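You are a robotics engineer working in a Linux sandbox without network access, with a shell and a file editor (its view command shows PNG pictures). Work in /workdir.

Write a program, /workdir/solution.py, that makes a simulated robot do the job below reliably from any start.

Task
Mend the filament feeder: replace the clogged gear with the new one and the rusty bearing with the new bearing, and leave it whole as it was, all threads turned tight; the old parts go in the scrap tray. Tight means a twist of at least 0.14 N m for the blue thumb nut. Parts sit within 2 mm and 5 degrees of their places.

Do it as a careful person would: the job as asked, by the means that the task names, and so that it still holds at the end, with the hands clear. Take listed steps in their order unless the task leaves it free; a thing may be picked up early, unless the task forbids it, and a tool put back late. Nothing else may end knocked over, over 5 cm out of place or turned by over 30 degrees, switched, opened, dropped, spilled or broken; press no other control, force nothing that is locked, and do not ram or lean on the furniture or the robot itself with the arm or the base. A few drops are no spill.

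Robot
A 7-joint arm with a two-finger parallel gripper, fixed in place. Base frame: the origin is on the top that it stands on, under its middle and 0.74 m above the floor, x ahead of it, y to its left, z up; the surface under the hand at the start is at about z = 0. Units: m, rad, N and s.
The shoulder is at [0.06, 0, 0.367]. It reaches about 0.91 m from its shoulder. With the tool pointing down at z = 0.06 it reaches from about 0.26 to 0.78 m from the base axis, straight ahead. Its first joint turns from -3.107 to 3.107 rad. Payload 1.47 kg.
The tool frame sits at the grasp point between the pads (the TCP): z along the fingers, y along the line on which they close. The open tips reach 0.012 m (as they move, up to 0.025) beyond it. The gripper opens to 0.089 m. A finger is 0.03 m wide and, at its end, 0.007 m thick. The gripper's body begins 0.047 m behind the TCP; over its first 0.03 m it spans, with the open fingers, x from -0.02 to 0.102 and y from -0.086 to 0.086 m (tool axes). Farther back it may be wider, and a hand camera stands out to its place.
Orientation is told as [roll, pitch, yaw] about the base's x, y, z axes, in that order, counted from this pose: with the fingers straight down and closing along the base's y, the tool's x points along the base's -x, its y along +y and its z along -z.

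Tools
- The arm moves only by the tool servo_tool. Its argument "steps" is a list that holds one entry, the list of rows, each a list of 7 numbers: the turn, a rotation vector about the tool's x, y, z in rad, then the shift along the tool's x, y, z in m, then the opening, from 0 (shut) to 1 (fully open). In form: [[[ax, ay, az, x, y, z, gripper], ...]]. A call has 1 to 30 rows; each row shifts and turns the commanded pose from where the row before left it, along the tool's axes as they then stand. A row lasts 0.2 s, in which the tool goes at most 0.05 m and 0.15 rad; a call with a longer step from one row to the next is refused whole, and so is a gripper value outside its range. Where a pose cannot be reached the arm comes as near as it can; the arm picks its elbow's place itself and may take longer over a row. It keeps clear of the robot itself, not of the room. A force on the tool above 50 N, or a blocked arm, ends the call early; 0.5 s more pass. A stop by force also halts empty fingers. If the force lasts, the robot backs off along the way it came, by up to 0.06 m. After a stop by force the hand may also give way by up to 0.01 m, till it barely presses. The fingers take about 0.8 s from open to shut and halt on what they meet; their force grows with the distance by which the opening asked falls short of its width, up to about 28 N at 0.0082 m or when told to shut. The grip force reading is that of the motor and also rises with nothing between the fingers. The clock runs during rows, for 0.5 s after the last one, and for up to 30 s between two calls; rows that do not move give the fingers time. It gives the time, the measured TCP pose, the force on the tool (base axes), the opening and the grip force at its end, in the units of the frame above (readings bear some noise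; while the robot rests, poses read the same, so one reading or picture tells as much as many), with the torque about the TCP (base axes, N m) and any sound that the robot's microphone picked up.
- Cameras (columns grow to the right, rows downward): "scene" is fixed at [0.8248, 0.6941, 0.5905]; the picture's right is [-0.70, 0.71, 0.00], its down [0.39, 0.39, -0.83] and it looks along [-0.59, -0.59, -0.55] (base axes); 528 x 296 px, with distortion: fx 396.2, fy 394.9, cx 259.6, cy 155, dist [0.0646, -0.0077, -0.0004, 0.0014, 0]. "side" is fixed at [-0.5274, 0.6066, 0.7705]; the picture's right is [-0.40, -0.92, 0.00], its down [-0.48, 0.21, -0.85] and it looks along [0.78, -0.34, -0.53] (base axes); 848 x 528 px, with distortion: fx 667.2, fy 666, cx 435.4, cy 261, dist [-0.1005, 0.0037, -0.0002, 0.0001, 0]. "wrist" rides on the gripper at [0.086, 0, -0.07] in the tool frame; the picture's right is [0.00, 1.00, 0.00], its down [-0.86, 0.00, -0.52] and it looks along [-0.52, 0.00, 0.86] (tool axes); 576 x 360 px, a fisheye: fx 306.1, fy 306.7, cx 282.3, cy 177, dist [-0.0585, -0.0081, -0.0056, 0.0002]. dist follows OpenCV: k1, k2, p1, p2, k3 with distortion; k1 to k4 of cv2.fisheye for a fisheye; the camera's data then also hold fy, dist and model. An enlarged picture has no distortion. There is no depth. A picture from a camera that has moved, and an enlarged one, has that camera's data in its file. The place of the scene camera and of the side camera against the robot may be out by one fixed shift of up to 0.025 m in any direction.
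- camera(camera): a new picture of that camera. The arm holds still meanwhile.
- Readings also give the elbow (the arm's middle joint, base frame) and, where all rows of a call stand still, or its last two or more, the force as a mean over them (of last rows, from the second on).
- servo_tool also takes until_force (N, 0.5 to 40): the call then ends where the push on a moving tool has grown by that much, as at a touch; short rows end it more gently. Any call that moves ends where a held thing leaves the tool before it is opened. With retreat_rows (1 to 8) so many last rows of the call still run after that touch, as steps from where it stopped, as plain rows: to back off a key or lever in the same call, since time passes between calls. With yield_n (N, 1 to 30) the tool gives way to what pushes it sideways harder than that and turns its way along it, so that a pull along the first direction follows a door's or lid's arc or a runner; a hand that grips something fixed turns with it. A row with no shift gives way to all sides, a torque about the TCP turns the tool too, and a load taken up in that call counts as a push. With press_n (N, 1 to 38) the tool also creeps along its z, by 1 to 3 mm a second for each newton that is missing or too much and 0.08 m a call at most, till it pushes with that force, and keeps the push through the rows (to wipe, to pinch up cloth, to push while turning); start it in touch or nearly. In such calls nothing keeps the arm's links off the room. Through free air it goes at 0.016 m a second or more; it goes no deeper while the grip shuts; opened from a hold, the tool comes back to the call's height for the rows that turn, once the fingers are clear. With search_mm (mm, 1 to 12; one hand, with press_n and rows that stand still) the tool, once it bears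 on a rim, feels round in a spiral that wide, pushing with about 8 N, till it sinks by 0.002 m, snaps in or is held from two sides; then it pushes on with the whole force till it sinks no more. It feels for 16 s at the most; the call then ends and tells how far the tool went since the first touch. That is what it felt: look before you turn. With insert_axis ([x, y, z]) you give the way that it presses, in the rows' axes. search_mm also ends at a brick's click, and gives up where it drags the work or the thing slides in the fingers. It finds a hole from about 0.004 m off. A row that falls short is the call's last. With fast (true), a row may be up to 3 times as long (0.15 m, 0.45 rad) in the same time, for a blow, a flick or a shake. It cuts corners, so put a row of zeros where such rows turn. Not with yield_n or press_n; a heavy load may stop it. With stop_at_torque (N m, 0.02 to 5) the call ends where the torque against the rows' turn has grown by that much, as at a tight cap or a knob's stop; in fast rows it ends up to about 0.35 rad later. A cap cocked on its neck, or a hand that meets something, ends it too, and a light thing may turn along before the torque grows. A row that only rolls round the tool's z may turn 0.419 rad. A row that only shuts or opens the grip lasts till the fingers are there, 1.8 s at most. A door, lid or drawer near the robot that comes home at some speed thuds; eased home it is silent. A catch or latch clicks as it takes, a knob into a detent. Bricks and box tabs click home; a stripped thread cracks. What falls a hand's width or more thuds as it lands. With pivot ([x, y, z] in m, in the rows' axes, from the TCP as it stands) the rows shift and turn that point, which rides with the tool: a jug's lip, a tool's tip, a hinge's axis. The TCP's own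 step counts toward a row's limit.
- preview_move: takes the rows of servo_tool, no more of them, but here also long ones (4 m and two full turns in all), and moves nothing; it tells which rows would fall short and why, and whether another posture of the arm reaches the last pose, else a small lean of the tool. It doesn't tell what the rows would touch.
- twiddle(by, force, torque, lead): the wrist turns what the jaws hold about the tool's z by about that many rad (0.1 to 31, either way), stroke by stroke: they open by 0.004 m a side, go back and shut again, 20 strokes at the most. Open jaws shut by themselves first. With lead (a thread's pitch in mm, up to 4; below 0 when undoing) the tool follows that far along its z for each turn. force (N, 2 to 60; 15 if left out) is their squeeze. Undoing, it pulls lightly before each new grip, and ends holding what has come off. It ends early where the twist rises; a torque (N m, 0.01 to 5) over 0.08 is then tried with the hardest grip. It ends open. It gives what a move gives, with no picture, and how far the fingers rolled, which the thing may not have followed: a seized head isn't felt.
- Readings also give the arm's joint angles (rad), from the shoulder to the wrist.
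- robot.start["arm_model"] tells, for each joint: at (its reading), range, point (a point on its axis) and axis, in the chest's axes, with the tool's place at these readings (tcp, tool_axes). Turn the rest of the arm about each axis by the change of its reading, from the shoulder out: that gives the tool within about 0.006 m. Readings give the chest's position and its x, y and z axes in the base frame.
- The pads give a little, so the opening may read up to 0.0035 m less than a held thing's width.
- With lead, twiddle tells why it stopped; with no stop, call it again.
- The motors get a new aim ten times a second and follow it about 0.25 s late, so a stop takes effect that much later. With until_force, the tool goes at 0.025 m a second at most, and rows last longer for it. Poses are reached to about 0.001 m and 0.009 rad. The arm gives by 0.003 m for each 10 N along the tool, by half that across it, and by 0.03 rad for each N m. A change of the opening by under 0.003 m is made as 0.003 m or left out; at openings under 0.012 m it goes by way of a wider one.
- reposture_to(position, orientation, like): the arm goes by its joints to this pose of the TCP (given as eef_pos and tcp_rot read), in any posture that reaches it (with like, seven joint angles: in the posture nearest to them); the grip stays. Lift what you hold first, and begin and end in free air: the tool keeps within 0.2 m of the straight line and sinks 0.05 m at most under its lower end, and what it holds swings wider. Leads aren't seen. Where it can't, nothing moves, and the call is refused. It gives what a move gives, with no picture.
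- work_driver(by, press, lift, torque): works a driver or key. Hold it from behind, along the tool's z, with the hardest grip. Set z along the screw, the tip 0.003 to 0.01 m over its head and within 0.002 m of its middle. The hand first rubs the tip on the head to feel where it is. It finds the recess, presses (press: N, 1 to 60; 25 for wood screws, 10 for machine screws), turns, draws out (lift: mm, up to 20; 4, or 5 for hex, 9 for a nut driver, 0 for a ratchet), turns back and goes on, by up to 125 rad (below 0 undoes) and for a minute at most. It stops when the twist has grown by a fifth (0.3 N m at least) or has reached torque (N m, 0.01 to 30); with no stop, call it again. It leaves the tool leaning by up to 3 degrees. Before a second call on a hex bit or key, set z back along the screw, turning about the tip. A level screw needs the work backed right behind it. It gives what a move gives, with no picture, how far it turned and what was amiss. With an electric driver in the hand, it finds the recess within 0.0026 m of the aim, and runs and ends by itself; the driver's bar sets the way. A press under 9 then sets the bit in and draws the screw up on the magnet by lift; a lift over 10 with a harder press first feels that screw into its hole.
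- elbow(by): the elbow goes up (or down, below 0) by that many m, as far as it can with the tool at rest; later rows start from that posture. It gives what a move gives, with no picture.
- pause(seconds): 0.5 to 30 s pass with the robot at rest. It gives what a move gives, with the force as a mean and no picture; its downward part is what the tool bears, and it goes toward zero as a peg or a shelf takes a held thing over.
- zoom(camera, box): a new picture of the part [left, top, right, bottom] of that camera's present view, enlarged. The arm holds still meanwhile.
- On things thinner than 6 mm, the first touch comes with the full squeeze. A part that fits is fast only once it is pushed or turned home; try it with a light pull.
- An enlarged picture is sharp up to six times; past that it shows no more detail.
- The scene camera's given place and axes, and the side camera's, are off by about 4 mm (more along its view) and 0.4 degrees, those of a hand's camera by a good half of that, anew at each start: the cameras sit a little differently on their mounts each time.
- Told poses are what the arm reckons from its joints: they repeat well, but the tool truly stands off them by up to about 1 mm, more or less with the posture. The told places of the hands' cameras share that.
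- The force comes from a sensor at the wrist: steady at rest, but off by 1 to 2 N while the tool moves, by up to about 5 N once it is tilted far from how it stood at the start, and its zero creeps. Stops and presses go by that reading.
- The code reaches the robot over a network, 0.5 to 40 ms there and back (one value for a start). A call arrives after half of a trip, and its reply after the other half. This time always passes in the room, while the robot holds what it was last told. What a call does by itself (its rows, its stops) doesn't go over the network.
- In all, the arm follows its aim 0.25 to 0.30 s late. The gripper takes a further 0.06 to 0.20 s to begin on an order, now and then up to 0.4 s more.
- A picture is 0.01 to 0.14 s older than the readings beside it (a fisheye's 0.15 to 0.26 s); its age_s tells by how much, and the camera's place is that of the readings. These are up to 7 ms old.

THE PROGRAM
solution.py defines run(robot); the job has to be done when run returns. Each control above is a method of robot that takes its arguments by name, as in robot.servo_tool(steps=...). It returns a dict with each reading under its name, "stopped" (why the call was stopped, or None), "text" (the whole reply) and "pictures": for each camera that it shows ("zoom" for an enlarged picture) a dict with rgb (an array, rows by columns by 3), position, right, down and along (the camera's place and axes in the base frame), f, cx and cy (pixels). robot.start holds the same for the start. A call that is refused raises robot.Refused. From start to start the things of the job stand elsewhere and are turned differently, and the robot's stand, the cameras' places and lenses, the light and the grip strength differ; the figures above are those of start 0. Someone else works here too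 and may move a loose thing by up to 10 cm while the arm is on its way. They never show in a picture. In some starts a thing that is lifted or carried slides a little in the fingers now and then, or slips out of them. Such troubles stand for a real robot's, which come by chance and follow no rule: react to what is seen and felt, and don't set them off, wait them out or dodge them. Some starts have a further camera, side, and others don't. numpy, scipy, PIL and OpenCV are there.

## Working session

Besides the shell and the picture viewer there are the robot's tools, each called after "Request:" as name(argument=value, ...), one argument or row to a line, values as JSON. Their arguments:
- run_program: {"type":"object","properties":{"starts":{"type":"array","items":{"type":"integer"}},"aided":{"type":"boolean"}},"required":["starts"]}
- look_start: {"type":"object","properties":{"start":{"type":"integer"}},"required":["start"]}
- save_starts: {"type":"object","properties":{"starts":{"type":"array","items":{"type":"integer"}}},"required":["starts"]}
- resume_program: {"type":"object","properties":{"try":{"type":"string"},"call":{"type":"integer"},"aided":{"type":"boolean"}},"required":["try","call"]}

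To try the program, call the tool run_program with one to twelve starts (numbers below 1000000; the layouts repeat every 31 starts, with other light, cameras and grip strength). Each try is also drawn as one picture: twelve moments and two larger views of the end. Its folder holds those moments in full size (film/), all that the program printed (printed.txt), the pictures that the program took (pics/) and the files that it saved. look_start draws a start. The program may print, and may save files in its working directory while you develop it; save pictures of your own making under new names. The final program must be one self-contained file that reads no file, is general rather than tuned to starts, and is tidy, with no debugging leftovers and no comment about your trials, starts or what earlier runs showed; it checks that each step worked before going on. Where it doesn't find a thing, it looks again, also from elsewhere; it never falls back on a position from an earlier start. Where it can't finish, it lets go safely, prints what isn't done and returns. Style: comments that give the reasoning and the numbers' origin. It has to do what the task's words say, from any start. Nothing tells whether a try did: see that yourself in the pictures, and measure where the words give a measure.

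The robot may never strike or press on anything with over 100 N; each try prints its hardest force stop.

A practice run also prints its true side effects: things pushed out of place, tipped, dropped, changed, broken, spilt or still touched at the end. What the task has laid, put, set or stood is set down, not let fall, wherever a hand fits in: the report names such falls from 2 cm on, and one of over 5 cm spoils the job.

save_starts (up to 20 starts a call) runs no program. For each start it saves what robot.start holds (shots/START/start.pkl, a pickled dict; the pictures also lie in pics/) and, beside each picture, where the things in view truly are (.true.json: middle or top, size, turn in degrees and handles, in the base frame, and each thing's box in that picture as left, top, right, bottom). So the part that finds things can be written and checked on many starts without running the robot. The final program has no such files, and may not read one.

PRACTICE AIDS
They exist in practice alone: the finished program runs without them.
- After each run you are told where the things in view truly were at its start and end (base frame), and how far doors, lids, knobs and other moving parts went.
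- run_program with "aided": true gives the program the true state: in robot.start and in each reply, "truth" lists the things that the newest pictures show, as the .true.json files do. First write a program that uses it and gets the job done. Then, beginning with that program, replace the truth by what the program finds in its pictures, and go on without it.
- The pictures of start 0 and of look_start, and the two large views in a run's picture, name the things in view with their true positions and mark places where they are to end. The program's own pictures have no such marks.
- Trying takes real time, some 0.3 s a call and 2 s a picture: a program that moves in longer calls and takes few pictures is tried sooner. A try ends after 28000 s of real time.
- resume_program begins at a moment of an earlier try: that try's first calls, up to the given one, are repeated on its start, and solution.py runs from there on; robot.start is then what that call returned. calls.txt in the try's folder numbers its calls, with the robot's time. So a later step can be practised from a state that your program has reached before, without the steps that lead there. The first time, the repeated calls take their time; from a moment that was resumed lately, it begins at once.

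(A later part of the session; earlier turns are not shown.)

Request:
run_program(
  starts=[33,34,36,37,38,40,48,51,52,53,59,61],
  aided=true,
)

```text
start 33: the program ran to its end; ended at 42 s after 36 calls; force stops 0; side effects: none; picture: runs/017_start33/film.png
truly, at the start (base frame, m): new gear middle [0.216, -0.242, 0.008], turned -104.0 degrees; new bearing middle [0.38, -0.166, 0.006], turned -81.0 degrees; feeder cover middle [0.27, -0.125, 0.072], turned 0.0 degrees; blue thumb nut middle [0.225, -0.125, 0.082], turned 0.0 degrees; blue thumb nut middle [0.315, -0.125, 0.082], turned 0.0 degrees; red hand knob middle [0.27, -0.125, 0.085], turned 0.0 degrees; feeder scrap top [0.5, -0.095, 0.004], turned 0.0 degrees
truly, at the end (base frame, m): new gear middle [0.216, -0.242, 0.008], turned -104.0 degrees; new bearing middle [0.38, -0.166, 0.006], turned -81.0 degrees; feeder cover middle [0.27, -0.125, 0.072], turned 0.0 degrees; blue thumb nut middle [0.225, -0.125, 0.082], turned 0.0 degrees; blue thumb nut middle [0.315, -0.125, 0.082], turned 0.0 degrees; red hand knob middle [0.27, -0.125, 0.085], turned 0.0 degrees; feeder scrap top [0.5, -0.095, 0.004], turned 0.0 degrees; spares block middle [0.07, -0.165, 0.006], turned 0.0 degrees; scrap tray middle [0.5, -0.095, 0.014], turned 0.0 degrees; leaflet middle [0.365, 0.192, 0.133], turned -7.0 degrees
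rep t=3.9 p=[0.4206,-0.2147,0.3799] F=[-0.3,0.1,0.1] M=[0.02,-0.01,0.0] o=0.0889 
   q [-0.532, -0.197, -0.003, 2.1, -0.003, 1.237, 0.002]
touch t=29.7 p=[0.2702,-0.125,0.1176] F=[-0.1,-0.1,0.5] M=[0.01,-0.02,0.0] o=0.0117 STOP:stopped in row 15: the force on the tool changed b

start 34: the program ran to its end; ended at 42 s after 36 calls; force stops 0; side effects: none; picture: runs/017_start34/film.png
truly, at the start (base frame, m): new gear middle [0.208, -0.185, 0.008], turned -11.0 degrees; new bearing middle [0.278, -0.249, 0.006], turned 63.0 degrees; feeder cover middle [0.32, -0.175, 0.072], turned 0.0 degrees; blue thumb nut middle [0.275, -0.175, 0.082], turned 0.0 degrees; blue thumb nut middle [0.365, -0.175, 0.082], turned 0.0 degrees; red hand knob middle [0.32, -0.175, 0.085], turned 0.0 degrees; feeder scrap top [0.55, -0.145, 0.004], turned 0.0 degrees; leaflet middle [0.428, 0.102, 0.133], turned -14.0 degrees; scrap tray middle [0.55, -0.145, 0.014], turned 0.0 degrees
truly, at the end (base frame, m): new gear middle [0.208, -0.185, 0.008], turned -11.0 degrees; new bearing middle [0.278, -0.249, 0.006], turned 63.0 degrees; feeder cover middle [0.32, -0.175, 0.072], turned 0.0 degrees; blue thumb nut middle [0.275, -0.175, 0.082], turned 0.0 degrees; blue thumb nut middle [0.365, -0.175, 0.082], turned 0.0 degrees; red hand knob middle [0.32, -0.175, 0.085], turned 0.0 degrees; feeder scrap top [0.55, -0.145, 0.004], turned 0.0 degrees; spares block middle [0.12, -0.215, 0.006], turned 0.0 degrees; scrap tray middle [0.55, -0.145, 0.014], turned 0.0 degrees; leaflet middle [0.428, 0.102, 0.133], turned -14.0 degrees
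rep t=4.0 p=[0.4084,-0.2346,0.3802] F=[-0.1,0.5,-0.3] M=[-0.07,-0.01,0.0] o=0.0889 
   q [-0.579, -0.192, -0.012, 2.093, 0.0, 1.244, 0.0]
touch t=29.6 p=[0.3199,-0.1753,0.1171] F=[0.8,-0.2,0.0] M=[0.04,0.09,0.0] o=0.0117 STOP:stopped in row 15: the force on the tool changed b

start 36: the program ran to its end; ended at 41 s after 36 calls; force stops 0; side effects: none; picture: runs/017_start36/film.png
truly, at the start (base frame, m): new gear middle [0.671, 0.469, 0.008], turned -14.0 degrees; new bearing middle [0.538, 0.376, 0.006], turned -19.0 degrees; feeder cover middle [0.43, 0.275, 0.072], turned 180.0 degrees; blue thumb nut middle [0.475, 0.275, 0.082], turned 180.0 degrees; blue thumb nut middle [0.385, 0.275, 0.082], turned 180.0 degrees; red hand knob middle [0.43, 0.275, 0.085], turned 180.0 degrees; feeder scrap top [0.304, 0.332, 0.004], turned -91.0 degrees; scrap tray middle [0.304, 0.332, 0.014], turned -91.0 degrees; spares block middle [0.63, 0.315, 0.006], turned 180.0 degrees
truly, at the end (base frame, m): new gear middle [0.671, 0.469, 0.008], turned -14.0 degrees; new bearing middle [0.538, 0.376, 0.006], turned -19.0 degrees; feeder cover middle [0.43, 0.275, 0.072], turned 180.0 degrees; blue thumb nut middle [0.475, 0.275, 0.082], turned 180.0 degrees; blue thumb nut middle [0.385, 0.275, 0.082], turned 180.0 degrees; red hand knob middle [0.43, 0.275, 0.085], turned 180.0 degrees; feeder scrap top [0.304, 0.332, 0.004], turned -91.0 degrees; scrap tray middle [0.304, 0.332, 0.014], turned -91.0 degrees; spares block middle [0.63, 0.315, 0.006], turned 180.0 degrees; leaflet middle [0.387, -0.045, 0.133], turned 175.0 degrees
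rep t=4.2 p=[0.4515,0.2911,0.3802] F=[0.0,-0.4,0.1] M=[0.06,0.0,-0.01] o=0.0888 
   q [0.585, 0.033, 0.056, 1.85, -0.003, 1.258, 0.007]
touch t=29.1 p=[0.4299,0.2752,0.117] F=[0.3,-0.2,0.4] M=[0.03,0.04,0.0] o=0.012 STOP:stopped in row 15: the force on the tool changed b

start 37: the program ran to its end; ended at 43 s after 36 calls; force stops 0; side effects: none; picture: runs/017_start37/film.png
truly, at the start (base frame, m): new gear middle [0.232, -0.183, 0.008], turned 66.0 degrees; new bearing middle [0.423, 0.033, 0.006], turned 150.0 degrees; feeder cover middle [0.35, 0.103, 0.072], turned 45.0 degrees; blue thumb nut middle [0.318, 0.071, 0.082], turned 45.0 degrees; blue thumb nut middle [0.382, 0.134, 0.082], turned 45.0 degrees; red hand knob middle [0.35, 0.103, 0.085], turned 45.0 degrees; clogged gear middle [0.35, 0.103, 0.057], turned 45.0 degrees; rusty bearing middle [0.364, 0.117, 0.057], turned 45.0 degrees; feeder scrap top [0.464, 0.188, 0.004], turned 128.0 degrees; spares block middle [0.237, -0.067, 0.006], turned 45.0 degrees; scrap tray middle [0.464, 0.188, 0.014], turned 128.0 degrees
truly, at the end (base frame, m): new gear middle [0.232, -0.183, 0.008], turned 66.0 degrees; new bearing middle [0.423, 0.033, 0.006], turned 150.0 degrees; feeder cover middle [0.35, 0.103, 0.072], turned 45.0 degrees; blue thumb nut middle [0.318, 0.071, 0.082], turned 45.0 degrees; blue thumb nut middle [0.382, 0.134, 0.082], turned 45.0 degrees; red hand knob middle [0.35, 0.103, 0.085], turned 45.0 degrees; clogged gear middle [0.35, 0.103, 0.057], turned 45.0 degrees; rusty bearing middle [0.364, 0.117, 0.057], turned 45.0 degrees; feeder scrap top [0.464, 0.188, 0.004], turned 128.0 degrees; scrap tray middle [0.464, 0.188, 0.014], turned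 128.0 degrees; spares block middle [0.237, -0.067, 0.006], turned 45.0 degrees; leaflet middle [0.255, 0.362, 0.133], turned 64.0 degrees
rep t=4.1 p=[0.4556,0.1406,0.3804] F=[0.1,-0.2,0.1] M=[0.02,0.0,-0.01] o=0.0888 
   q [0.326, -0.195, 0.014, 2.096, 0.002, 1.241, -0.005]
touch t=29.1 p=[0.3497,0.1026,0.1175] F=[-0.6,0.2,0.7] M=[-0.06,-0.06,-0.02] o=0.0116 STOP:stopped in row 15: the force on the tool changed b

start 38: the program ran to its end; ended at 40 s after 36 calls; force stops 0; side effects: none; picture: runs/017_start38/film.png
truly, at the start (base frame, m): new gear middle [0.285, -0.425, 0.008], turned -102.0 degrees; new bearing middle [0.223, -0.185, 0.006], turned -62.0 degrees; feeder cover middle [0.18, -0.286, 0.072], turned 135.0 degrees; blue thumb nut middle [0.212, -0.318, 0.082], turned 135.0 degrees; blue thumb nut middle [0.149, -0.255, 0.082], turned 135.0 degrees; red hand knob middle [0.18, -0.286, 0.085], turned 135.0 degrees; feeder scrap top [0.074, -0.209, 0.004], turned -143.0 degrees; spares block middle [0.35, -0.399, 0.006], turned 135.0 degrees; scrap tray middle [0.074, -0.209, 0.014], turned -143.0 degrees; leaflet middle [-0.027, -0.453, 0.133], turned 142.0 degrees
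truly, at the end (base frame, m): new gear middle [0.285, -0.425, 0.008], turned -102.0 degrees; new bearing middle [0.223, -0.185, 0.006], turned -62.0 degrees; feeder cover middle [0.18, -0.286, 0.072], turned 135.0 degrees; blue thumb nut middle [0.212, -0.318, 0.082], turned 135.0 degrees; blue thumb nut middle [0.149, -0.255, 0.082], turned 135.0 degrees; red hand knob middle [0.18, -0.286, 0.085], turned 135.0 degrees; feeder scrap top [0.074, -0.209, 0.004], turned -143.0 degrees; scrap tray middle [0.074, -0.209, 0.014], turned -143.0 degrees; spares block middle [0.35, -0.399, 0.006], turned 135.0 degrees; leaflet middle [-0.027, -0.453, 0.133], turned 142.0 degrees
rep t=4.1 p=[0.2223,-0.3873,0.3795] F=[-0.1,0.5,-0.4] M=[-0.07,-0.01,0.0] o=0.0888 
   q [-1.159, -0.192, -0.016, 2.094, 0.0, 1.243, 0.002]
touch t=29.7 p=[0.1795,-0.286,0.1174] F=[0.1,0.4,0.2] M=[-0.05,0.02,0.0] o=0.012 STOP:stopped in row 16: the force on the tool changed b

start 40: the program ran to its end; ended at 43 s after 36 calls; force stops 0; side effects: none; picture: runs/017_start40/film.png
truly, at the start (base frame, m): new gear middle [0.413, 0.335, 0.008], turned -75.0 degrees; new bearing middle [0.629, 0.179, 0.006], turned -117.0 degrees; feeder cover middle [0.38, 0.275, 0.072], turned 180.0 degrees; blue thumb nut middle [0.425, 0.275, 0.082], turned 180.0 degrees; blue thumb nut middle [0.335, 0.275, 0.082], turned 180.0 degrees; red hand knob middle [0.38, 0.275, 0.085], turned 180.0 degrees; feeder scrap top [0.15, 0.245, 0.004], turned 180.0 degrees; scrap tray middle [0.15, 0.245, 0.014], turned 180.0 degrees; spares block middle [0.58, 0.315, 0.006], turned 180.0 degrees; leaflet middle [0.475, 0.017, 0.133], turned 172.0 degrees
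truly, at the end (base frame, m): new gear middle [0.413, 0.335, 0.008], turned -75.0 degrees; new bearing middle [0.629, 0.179, 0.006], turned -117.0 degrees; feeder cover middle [0.38, 0.275, 0.072], turned 180.0 degrees; blue thumb nut middle [0.425, 0.275, 0.082], turned 180.0 degrees; blue thumb nut middle [0.335, 0.275, 0.082], turned 180.0 degrees; red hand knob middle [0.38, 0.275, 0.085], turned 180.0 degrees; feeder scrap top [0.15, 0.245, 0.004], turned 180.0 degrees; spares block middle [0.58, 0.315, 0.006], turned 180.0 degrees; scrap tray middle [0.15, 0.245, 0.014], turned 180.0 degrees; leaflet middle [0.475, 0.017, 0.133], turned 172.0 degrees
rep t=4.3 p=[0.4004,0.2926,0.3802] F=[-0.2,-0.4,-0.2] M=[0.06,-0.01,0.01] o=0.0888 
   q [0.595, -0.098, 0.108, 1.997, 0.014, 1.243, -0.01]
touch t=30.7 p=[0.38,0.2754,0.1173] F=[0.0,-0.3,0.5] M=[0.04,0.03,0.01] o=0.0116 STOP:stopped in row 16: the force on the tool changed b

start 48: the program ran to its end; ended at 40 s after 36 calls; force stops 0; side effects: none; picture: runs/017_start48/film.png
truly, at the start (base frame, m): new gear middle [0.277, 0.278, 0.008], turned -168.0 degrees; new bearing middle [0.4, 0.181, 0.006], turned 124.0 degrees; feeder cover middle [0.286, 0.18, 0.072], turned -135.0 degrees; blue thumb nut middle [0.318, 0.212, 0.082], turned -135.0 degrees; blue thumb nut middle [0.255, 0.148, 0.082], turned -135.0 degrees; red hand knob middle [0.286, 0.18, 0.085], turned -135.0 degrees; feeder scrap top [0.341, 0.106, 0.004], turned -137.0 degrees; leaflet middle [0.49, -0.015, 0.133], turned -127.0 degrees; scrap tray middle [0.341, 0.106, 0.014], turned -137.0 degrees; spares block middle [0.4, 0.35, 0.006], turned -135.0 degrees
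truly, at the end (base frame, m): new gear middle [0.277, 0.278, 0.008], turned -168.0 degrees; new bearing middle [0.4, 0.181, 0.006], turned 124.0 degrees; feeder cover middle [0.286, 0.18, 0.072], turned -135.0 degrees; blue thumb nut middle [0.318, 0.212, 0.082], turned -135.0 degrees; blue thumb nut middle [0.255, 0.148, 0.082], turned -135.0 degrees; red hand knob middle [0.286, 0.18, 0.085], turned -135.0 degrees; feeder scrap top [0.341, 0.106, 0.004], turned -137.0 degrees; scrap tray middle [0.341, 0.106, 0.014], turned -137.0 degrees; spares block middle [0.4, 0.35, 0.006], turned -135.0 degrees; leaflet middle [0.49, -0.015, 0.133], turned -127.0 degrees
rep t=4.3 p=[0.3883,0.2612,0.3802] F=[0.0,0.1,0.0] M=[-0.01,-0.01,0.0] o=0.0889 
   q [0.667, -0.197, 0.007, 2.098, -0.002, 1.239, -0.002]
touch t=29.9 p=[0.2861,0.1805,0.117] F=[0.0,0.1,0.6] M=[-0.02,0.0,0.0] o=0.0122 STOP:stopped in row 15: the force on the tool changed b

start 51: the program ran to its end; ended at 42 s after 36 calls; force stops 0; side effects: none; picture: runs/017_start51/film.png
truly, at the start (base frame, m): new gear middle [0.412, -0.463, 0.008], turned -73.0 degrees; new bearing middle [0.402, -0.699, 0.006], turned -167.0 degrees; feeder cover middle [0.225, -0.43, 0.072], turned 90.0 degrees; blue thumb nut middle [0.225, -0.475, 0.082], turned 90.0 degrees; blue thumb nut middle [0.225, -0.385, 0.082], turned 90.0 degrees; red hand knob middle [0.225, -0.43, 0.085], turned 90.0 degrees; feeder scrap top [0.195, -0.2, 0.004], turned 90.0 degrees; leaflet middle [-0.041, -0.468, 0.133], turned 96.0 degrees
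truly, at the end (base frame, m): new gear middle [0.412, -0.463, 0.008], turned -73.0 degrees; new bearing middle [0.402, -0.699, 0.006], turned -167.0 degrees; feeder cover middle [0.225, -0.43, 0.072], turned 90.0 degrees; blue thumb nut middle [0.225, -0.475, 0.082], turned 90.0 degrees; blue thumb nut middle [0.225, -0.385, 0.082], turned 90.0 degrees; red hand knob middle [0.225, -0.43, 0.085], turned 90.0 degrees; feeder scrap top [0.195, -0.2, 0.004], turned 90.0 degrees; spares block middle [0.265, -0.63, 0.006], turned 90.0 degrees; leaflet middle [-0.041, -0.468, 0.133], turned 96.0 degrees; scrap tray middle [0.195, -0.2, 0.014], turned 90.0 degrees
rep t=3.7 p=[0.234,-0.455,0.3802] F=[0.2,-0.2,-0.1] M=[0.01,0.04,0.0] o=0.0888 
   q [-1.511, 0.035, 0.311, 1.848, -0.012, 1.262, 0.009]
touch t=29.8 p=[0.2251,-0.4302,0.1173] F=[0.1,0.0,0.5] M=[0.0,0.03,0.01] o=0.0115 STOP:stopped in row 15: the force on the tool changed b

start 52: the program ran to its end; ended at 40 s after 36 calls; force stops 0; side effects: none; picture: runs/017_start52/film.png
truly, at the start (base frame, m): new gear middle [0.384, -0.322, 0.008], turned 20.0 degrees; new bearing middle [0.472, -0.325, 0.006], turned 54.0 degrees; feeder cover middle [0.392, -0.216, 0.072], turned 135.0 degrees; blue thumb nut middle [0.424, -0.247, 0.082], turned 135.0 degrees; blue thumb nut middle [0.361, -0.184, 0.082], turned 135.0 degrees; red hand knob middle [0.392, -0.216, 0.085], turned 135.0 degrees; rusty bearing middle [0.378, -0.202, 0.057], turned 135.0 degrees; feeder scrap top [0.209, -0.074, 0.004], turned 135.0 degrees; scrap tray middle [0.209, -0.074, 0.014], turned 135.0 degrees; spares block middle [0.562, -0.329, 0.006], turned 135.0 degrees; leaflet middle [0.235, -0.374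, 0.133], turned 131.0 degrees
truly, at the end (base frame, m): new gear middle [0.384, -0.322, 0.008], turned 20.0 degrees; new bearing middle [0.472, -0.325, 0.006], turned 54.0 degrees; feeder cover middle [0.392, -0.216, 0.072], turned 135.0 degrees; blue thumb nut middle [0.424, -0.247, 0.082], turned 135.0 degrees; blue thumb nut middle [0.361, -0.184, 0.082], turned 135.0 degrees; red hand knob middle [0.392, -0.216, 0.085], turned 135.0 degrees; rusty bearing middle [0.378, -0.202, 0.057], turned 135.0 degrees; feeder scrap top [0.209, -0.074, 0.004], turned 135.0 degrees; leaflet middle [0.235, -0.374, 0.133], turned 131.0 degrees; spares block middle [0.562, -0.329, 0.006], turned 135.0 degrees; scrap tray middle [0.209, -0.074, 0.014], turned 135.0 degrees
rep t=4.1 p=[0.4143,-0.2311,0.38] F=[0.0,0.1,0.0] M=[-0.02,0.0,-0.01] o=0.0888 
   q [-0.578, -0.185, -0.002, 2.087, 0.002, 1.239, -0.007]
touch t=29.6 p=[0.3917,-0.216,0.1171] F=[-0.2,0.2,0.6] M=[-0.01,-0.01,0.0] o=0.0115 STOP:stopped in row 16: the force on the tool changed b

start 53: the program ran to its end; ended at 43 s after 36 calls; force stops 0; side effects: none; picture: runs/017_start53/film.png
truly, at the start (base frame, m): new gear middle [0.376, -0.334, 0.008], turned 30.0 degrees; new bearing middle [0.514, -0.358, 0.006], turned 33.0 degrees; feeder cover middle [0.18, -0.286, 0.072], turned 135.0 degrees; blue thumb nut middle [0.212, -0.318, 0.082], turned 135.0 degrees; blue thumb nut middle [0.149, -0.255, 0.082], turned 135.0 degrees; red hand knob middle [0.18, -0.286, 0.085], turned 135.0 degrees; feeder scrap top [0.051, -0.256, 0.004], turned -123.0 degrees; leaflet middle [-0.076, -0.445, 0.133], turned 141.0 degrees; scrap tray middle [0.051, -0.256, 0.014], turned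 -123.0 degrees; spares block middle [0.35, -0.399, 0.006], turned 135.0 degrees
truly, at the end (base frame, m): new gear middle [0.376, -0.334, 0.008], turned 30.0 degrees; new bearing middle [0.514, -0.358, 0.006], turned 33.0 degrees; feeder cover middle [0.18, -0.286, 0.072], turned 135.0 degrees; blue thumb nut middle [0.212, -0.318, 0.082], turned 135.0 degrees; blue thumb nut middle [0.149, -0.255, 0.082], turned 135.0 degrees; red hand knob middle [0.18, -0.286, 0.085], turned 135.0 degrees; feeder scrap top [0.051, -0.256, 0.004], turned -123.0 degrees; scrap tray middle [0.051, -0.256, 0.014], turned -123.0 degrees; spares block middle [0.35, -0.399, 0.006], turned 135.0 degrees; leaflet middle [-0.076, -0.445, 0.133], turned 141.0 degrees
rep t=3.5 p=[0.2228,-0.3869,0.3801] F=[0.0,0.0,-0.2] M=[0.01,-0.01,0.0] o=0.0888 
   q [-1.124, -0.197, -0.044, 2.098, -0.01, 1.237, 0.012]
touch t=29.3 p=[0.1797,-0.2863,0.1176] F=[-0.2,0.3,0.5] M=[-0.01,-0.01,0.01] o=0.0118 STOP:stopped in row 15: the force on the tool changed b

start 59: the program ran to its end; ended at 41 s after 36 calls; force stops 0; side effects: none; picture: runs/017_start59/film.png
truly, at the start (base frame, m): new gear middle [0.186, -0.358, 0.008], turned -159.0 degrees; new bearing middle [0.226, -0.721, 0.006], turned 41.0 degrees; feeder cover middle [0.225, -0.43, 0.072], turned 90.0 degrees; blue thumb nut middle [0.225, -0.475, 0.082], turned 90.0 degrees; blue thumb nut middle [0.225, -0.385, 0.082], turned 90.0 degrees; red hand knob middle [0.225, -0.43, 0.085], turned 90.0 degrees; feeder scrap top [0.195, -0.2, 0.004], turned 90.0 degrees; leaflet middle [-0.046, -0.493, 0.133], turned 83.0 degrees; scrap tray middle [0.195, -0.2, 0.014], turned 90.0 degrees; spares block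 middle [0.265, -0.63, 0.006], turned 90.0 degrees
truly, at the end (base frame, m): new gear middle [0.186, -0.358, 0.008], turned -159.0 degrees; new bearing middle [0.226, -0.721, 0.006], turned 41.0 degrees; feeder cover middle [0.225, -0.43, 0.072], turned 90.0 degrees; blue thumb nut middle [0.225, -0.475, 0.082], turned 90.0 degrees; blue thumb nut middle [0.225, -0.385, 0.082], turned 90.0 degrees; red hand knob middle [0.225, -0.43, 0.085], turned 90.0 degrees; feeder scrap top [0.195, -0.2, 0.004], turned 90.0 degrees; spares block middle [0.265, -0.63, 0.006], turned 90.0 degrees; scrap tray middle [0.195, -0.2, 0.014], turned 90.0 degrees; leaflet middle [-0.046, -0.493, 0.133], turned 83.0 degrees
rep t=3.7 p=[0.2346,-0.4545,0.3793] F=[0.1,0.4,0.0] M=[-0.06,0.01,0.0] o=0.0888 
   q [-1.21, 0.031, 0.005, 1.852, 0.0, 1.26, -0.002]
touch t=29.3 p=[0.2249,-0.4299,0.1174] F=[0.1,0.4,0.9] M=[-0.04,0.01,0.0] o=0.0115 STOP:stopped in row 16: the force on the tool changed b

start 61: the program ran to its end; ended at 40 s after 36 calls; force stops 0; side effects: none; picture: runs/017_start61/film.png
truly, at the start (base frame, m): new gear middle [0.381, 0.245, 0.008], turned 170.0 degrees; new bearing middle [0.446, 0.136, 0.01], turned 16.0 degrees; feeder cover middle [0.43, 0.175, 0.072], turned 180.0 degrees; blue thumb nut middle [0.475, 0.175, 0.082], turned 180.0 degrees; blue thumb nut middle [0.385, 0.175, 0.082], turned 180.0 degrees; red hand knob middle [0.43, 0.175, 0.085], turned 180.0 degrees; clogged gear middle [0.43, 0.175, 0.057], turned 180.0 degrees; rusty bearing middle [0.41, 0.175, 0.057], turned 180.0 degrees; feeder scrap top [0.34, 0.088, 0.004], turned 123.0 degrees
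truly, at the end (base frame, m): new gear middle [0.381, 0.245, 0.008], turned 170.0 degrees; new bearing middle [0.446, 0.136, 0.01], turned 16.0 degrees; feeder cover middle [0.43, 0.175, 0.072], turned 180.0 degrees; blue thumb nut middle [0.475, 0.175, 0.082], turned 180.0 degrees; blue thumb nut middle [0.385, 0.175, 0.082], turned 180.0 degrees; red hand knob middle [0.43, 0.175, 0.085], turned 180.0 degrees; clogged gear middle [0.43, 0.175, 0.057], turned 180.0 degrees; rusty bearing middle [0.41, 0.175, 0.057], turned 180.0 degrees; feeder scrap top [0.34, 0.088, 0.004], turned 123.0 degrees; scrap tray middle [0.34, 0.088, 0.014], turned 123.0 degrees; spares block middle [0.63, 0.215, 0.006], turned 180.0 degrees; leaflet middle [0.372, -0.144, 0.133], turned -174.0 degrees
rep t=3.9 p=[0.4545,0.1859,0.3803] F=[0.1,-0.1,-0.2] M=[0.01,0.02,0.0] o=0.0889 
   q [0.522, -0.141, -0.077, 2.042, -0.009, 1.241, 0.003]
touch t=29.6 p=[0.4301,0.1748,0.1172] F=[0.0,0.1,0.0] M=[-0.01,0.01,-0.01] o=0.0119 STOP:stopped in row 16: the force on the tool changed b
```

```bash
cd /workdir; python3 - <<'E'
import glob,pickle,cv2,numpy as np
ims=[]
for n in ['g0','b0','b1']:
  for d in sorted(glob.glob('runs/01[67]_*')):
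    im=cv2.imread(f'{d}/{n}.png')[148:428,148:428];im=cv2.resize(im,(170,170),interpolation=cv2.INTER_AREA);cv2.putText(im,d.split('start')[1],(2,12),0,.4,(0,255,0));ims.append(im)
cv2.imwrite('v/a.png',np.vstack([np.hstack(ims[i:i+9]) for i in range(0,54,9)]))
E
```

```text
(no output)
```

View /workdir/v/a.png

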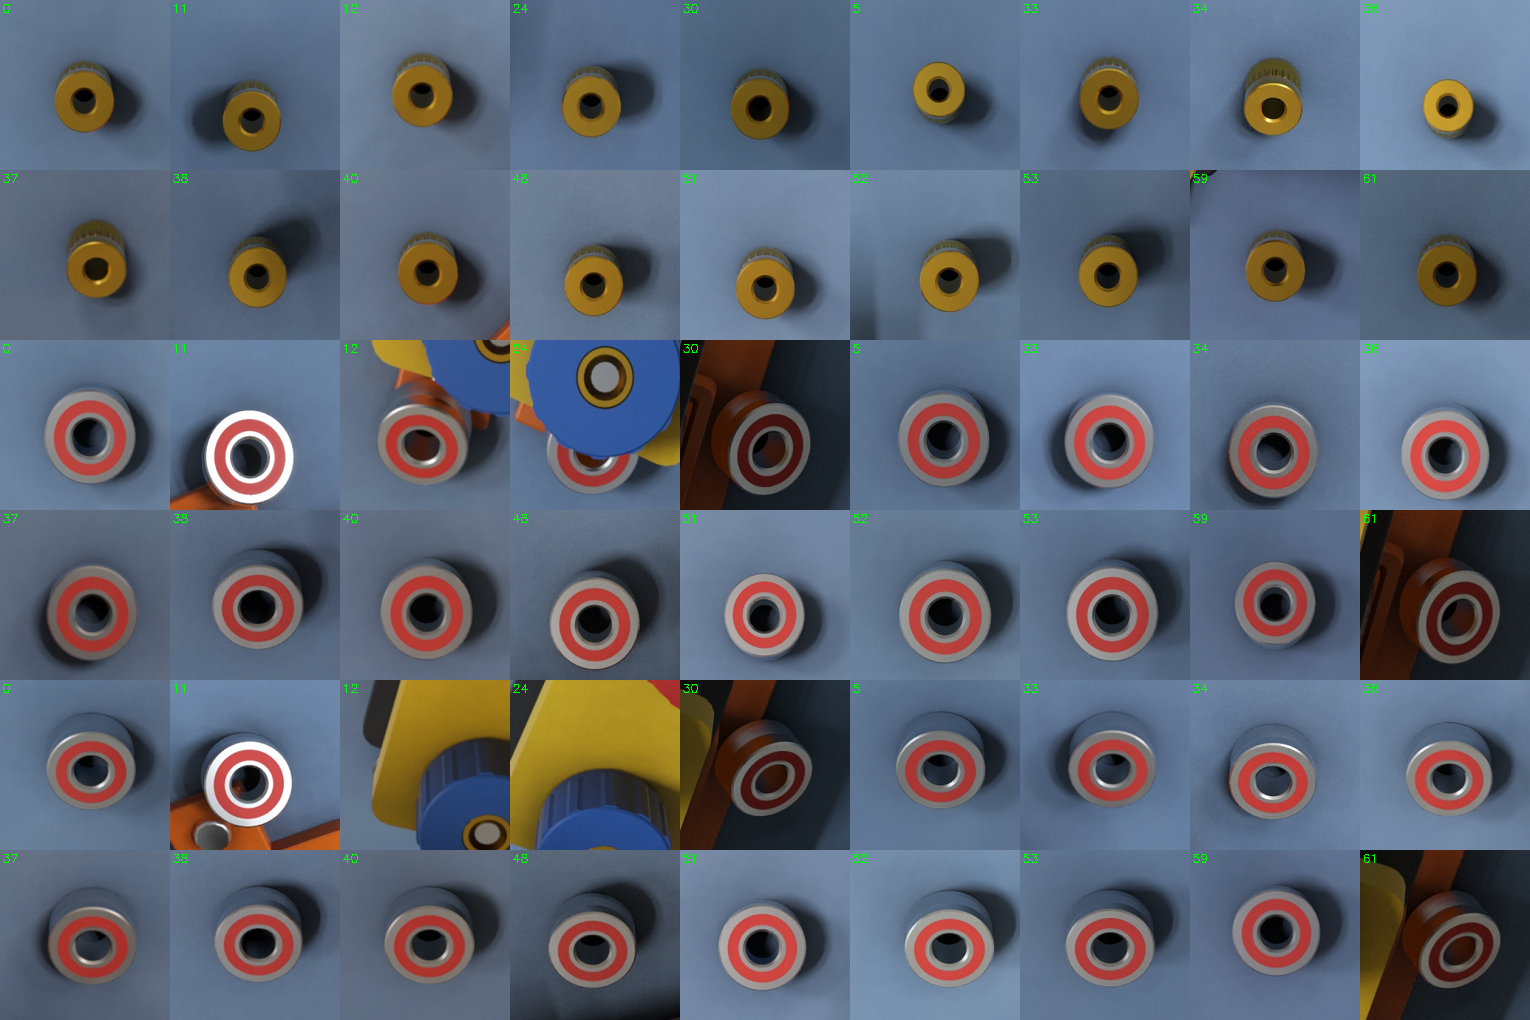

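```bash
cd /workdir && cat dev/lib.py && cat dev/tr.py && cat dev/mk.sh && cat dev/mont.py && nproc && free -g
```

```text
import numpy as np, cv2
from scipy.spatial.transform import Rotation as Rot
R0=np.diag([-1.,1.,-1.])
def Rz(a): return Rot.from_euler('z',a).as_matrix()
def down(yaw): return Rz(yaw)@R0
def wrap(a): return (a+np.pi)%(2*np.pi)-np.pi
def project(p,X):
    X=np.atleast_2d(X)-p['position']
    x,y,z=X@p['right'],X@p['down'],X@p['along']
    m=p.get('model')
    if m=='fisheye':
        r=np.hypot(x,y)+1e-12; t=np.arctan2(r,z); k=p['dist']
        td=t*(1+k[0]*t**2+k[1]*t**4+k[2]*t**6+k[3]*t**8); u,v=x/r*td,y/r*td
    else:
        u,v=x/z,y/z
        if m=='radial':
            k=p['dist'];r2=u*u+v*v;g=1+k[0]*r2+k[1]*r2**2+k[4]*r2**3
            u,v=u*g+2*k[2]*u*v+k[3]*(r2+2*u*u),v*g+k[2]*(r2+2*v*v)+2*k[3]*u*v
    return np.c_[p['f']*u+p['cx'],p.get('fy',p['f'])*v+p['cy']]
class Arm:
    def __init__(s,robot):
        s.r=robot; s.last=robot.start
        if 'eef_pos' not in s.last: s.last=robot.pause(seconds=0.5)
        s.sync(); s.g=1.0 if s.last['finger_force']<3 else 0.0
        if s.last['finger_force']<3: s.g=min(1,s.last['opening']/0.089)
        w=robot.start['pictures'].get('wrist') or robot.camera(camera='wrist')['pictures']['wrist']
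        s.w0={k:v for k,v in w.items() if k!='rgb'}
        s.cp=s.R.T@(w['position']-s.p); s.cR=s.R.T@np.c_[w['right'],w['down'],w['along']]
    def meas(s):
        return np.array(s.last['eef_pos']),Rot.from_euler('xyz',s.last['tcp_rot']).as_matrix()@R0
    def sync(s): s.p,s.R=s.meas()
    def log(s,r,tag=''):
        s.last=r
        skip={'text','pictures','elbow','chest position','chest axes','truth','joint angles','stopped',"joints allow a turn about the tool's z of",'finger_force','mean force','tcp_rot'}
        ab={"joints allow a turn about the tool's z of":'allow','time_s':'t','eef_pos':'p','tcp_rot':'r','wrist_force':'F','moment':'M','opening':'o','finger_force':'ff'}
        if tag not in('goto',) or r['stopped'] or 'heard' in r: print(tag,' '.join(f'{ab.get(k,k)}={v}' for k,v in r.items() if k not in skip and not k.startswith('stopped')).replace(', ',','),'STOP:'+r['stopped'][:50] if r['stopped'] else '')
        return r
    def servo(s,rows,tag='',**kw):
        r=s.log(s.r.servo_tool(steps=[[list(map(float,x)) for x in rows]],**kw),tag)
        p0=s.p.copy()
        for x in rows:
            s.p=s.p+s.R@np.array(x[3:6]); s.R=s.R@Rot.from_rotvec(x[:3]).as_matrix()
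        m=s.meas()[0]
        if 'press_n' in kw or 'yield_n' in kw or 'stop_at_torque' in kw: s.sync()
        elif r['stopped']:
            d=s.p-p0; d/=np.linalg.norm(d)+1e-12; s.p=p0+d*(d@(m-p0))
        return r
    def tw(s,**kw):
        r=s.log(s.r.twiddle(**kw),'tw'+str(list(kw.values()))); s.p[2]=r['eef_pos'][2]; s.R=down(r['tcp_rot'][2]); s.g=0 if r['finger_force']>3 else r['opening']/0.089; return r
    def goto(s,p=None,R=None,g=None,step=0.04,ast=0.14,hold=0,tag='goto',**kw):
        p=s.p if p is None else np.array(p,float); R=s.R if R is None else R
        if g is not None: s.g=min(1,g/0.089)
        rv=Rot.from_matrix(s.R.T@R).as_rotvec()
        n=int(max(1,np.ceil(np.linalg.norm(p-s.p)/step),np.ceil(np.linalg.norm(rv)/ast)))
        rows=[];Rc=s.R
        for i in range(n):
            rows.append([*(rv/n),*(Rc.T@(p-s.p)/n),s.g]); Rc=Rc@Rot.from_rotvec(rv/n).as_matrix()
        rows+=[[0]*6+[s.g]]*hold
        for i in range(0,len(rows),30):
            r=s.servo(rows[i:i+30],tag,**kw)
            if r['stopped']: break
        return r
    def grip(s,w,hold=0):
        s.g=min(1,w/0.089); return s.servo([[0]*6+[s.g]]*(1+hold),'grip')
    def cam(s):
        p,R=s.meas(); c=dict(s.w0); c['position']=p+R@s.cp; A=R@s.cR
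        c['right'],c['down'],c['along']=A.T; return c
    def zoom(s,X,half,name,cam='wrist',c=None):
        u,v=project(s.cam() if cam=='wrist' else c,X)[0]
        if cam=='wrist': u=np.clip(u,half,576-half);v=np.clip(v,half,360-half)
        r=s.r.zoom(camera=cam,box=[int(u-half),int(v-half),int(u+half),int(v+half)])
        s.save(r['pictures']['zoom'],name,r); return r
    def pic(s,name,cam='wrist'):
        r=s.r.camera(camera=cam); s.save(r['pictures'][cam],name,r); return r
    def save(s,p,name,r):
        import pickle
        cv2.imwrite(name+'.png',p['rgb'][...,::-1])
        q=dict(p); q['tcp']=s.meas(); q['truth']=r.get('truth'); q['opening']=s.last['opening']
        pickle.dump(q,open(name+'.pkl','wb'))
    def truth(s,r,names=None):
        for t in r.get('truth',[]):
            if 'centre' in t and (names is None or any(n in t['name'] for n in names)): print('    T',t['name'],t['centre'],t['yaw'],t['tilt'],t['foot_top_z'])
    def put(s,xy,z,Y,w,zs=0.15):
        s.goto([*s.p[:2],zs]); s.goto([*xy,zs],Y); s.goto([*xy,z+0.005],Y)
        s.goto([*xy,z-0.005],Y,step=0.0008,until_force=2,tag='put'); s.grip(w); s.goto([*xy,zs],Y)
    def take(s,xy,z,Y,w,zs=0.15):
        s.goto([*xy,zs],Y,g=w); s.goto([*xy,z],Y); s.grip(0,2)
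    def rep(s,p,yaw,like=None):
        kw={} if like is None else dict(like=like)
        r=s.log(s.r.reposture_to(position=list(map(float,p)),orientation=[0,0,float(yaw)],**kw),'rep'); s.p=np.array(p,float); s.R=down(yaw); print('   q',r['joint angles']); return r
def ik(p,yaw):
    d=np.array(p)-[0.06,0,0.367]; az=np.arctan2(d[1],d[0]); r=np.hypot(d[0],d[1])-0.076; z=d[2]+0.247
    L1,L2=np.hypot(.293,.0525),np.hypot(.3425,.0775); D=min(np.hypot(r,z),L1+L2-1e-4)
    q2=np.arctan2(r,z)-np.arccos((L1**2+D**2-L2**2)/(2*L1*D))-np.arctan2(.0525,.293)
    inner=np.arccos((L1**2+L2**2-D**2)/(2*L1*L2))
    q4=np.pi-(inner-np.arctan2(.0525,.293)-np.arctan2(.0775,.3425))
    return [az,q2,0,q4,0,np.pi-q2-q4,wrap(az-yaw+np.pi)]

def stroke(a,P,yaw,an,w,pitch=1e-3,**kw):
    n=int(np.ceil(abs(an)/0.419))
    return a.servo([[0,0,an/n,0,0,pitch*an/n/2/np.pi,w/0.089]]*n,'turn' if pitch else 'goto',**kw)
import json,pickle,glob,numpy as np
def things(s):
    th={}
    for f in glob.glob(f'/workdir/shots/{s}/pics/*.true.json'):
        for t in json.load(open(f))['things']:
            th.setdefault(t['name'],{})[tuple(t.get('centre',t.get('top')))]=t
    return {k:list(v.values()) for k,v in th.items()}
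def start(s): return pickle.load(open(f'/workdir/shots/{s}/start.pkl','rb'))
if __name__=='__main__':
  names=set()
  for s in range(40):
    th=things(s);names|=set(th)
    c=th['feeder cover'][0];a=np.radians(c['yaw']);R=np.array([[np.cos(a),np.sin(a)],[-np.sin(a),np.cos(a)]])
    loc=lambda p:(R@(np.array(p[:2])-c['centre'][:2])*1000).round().astype(int).tolist()
    rr=lambda p:int(1000*np.hypot(p[0]-0.06,p[1]))
    o=f"{s} F{c['centre'][:2]} {int(c['yaw'])} r{rr(c['centre'])} sh{loc([0.06,0])}"
    for n,k in [('new gear','G'),('new bearing','B'),('scrap tray','T'),('leaflet','L')]:
        if n in th:
            t=th[n][0];o+=f" {k}{loc(t['centre'])}"+(f"r{rr(t['centre'])}" if k!='L' else '')+(f"tilt{t['tilt']}" if t['tilt'] else '')+(f"@{int((t['yaw']-c['yaw']+180)%360-180)}" if k in 'TL' else '')
    print(o.replace(', ',','), '' if 'side' in start(s)['pictures'] else 'NOSIDE')
  print(names)
#!/bin/bash
cat /workdir/dev/lib.py /workdir/dev/$1.py > /workdir/solution.py
import sys,cv2,numpy as np,glob,os
# mont.py dir size cols names...
d=sys.argv[1]
if d=='last': d=sorted(glob.glob('/workdir/runs/*'))[-1]
S=int(sys.argv[2]);C=int(sys.argv[3]);ims=[]
for n in sys.argv[4:]:
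  for f in sorted(glob.glob(os.path.join(d,n+'.png')))+sorted(glob.glob(os.path.join(d,n+'.jpg'))):
    im=cv2.imread(f);k=S/max(im.shape[:2]);im=cv2.resize(im,None,fx=k,fy=k,interpolation=cv2.INTER_AREA if k<1 else cv2.INTER_CUBIC)
    cv2.putText(im,'/'.join(f.split('/')[-2:])[:-4] if '*' in d else os.path.basename(f)[:-4],(3,14),0,0.45,(0,255,0),1);ims.append(im)
H=max(i.shape[0] for i in ims);W=max(i.shape[1] for i in ims)
ims=[np.pad(i,((0,H-i.shape[0]),(0,W-i.shape[1]),(0,0))) for i in ims]
while len(ims)%C: ims.append(ims[0]*0)
cv2.imwrite('/workdir/v/a.png',np.vstack([np.hstack(ims[i:i+C]) for i in range(0,len(ims),C)]))
2
               total        used        free      shared  buff/cache   available
Mem:               3           0           3           0           0           3
Swap:              0           0           0
```

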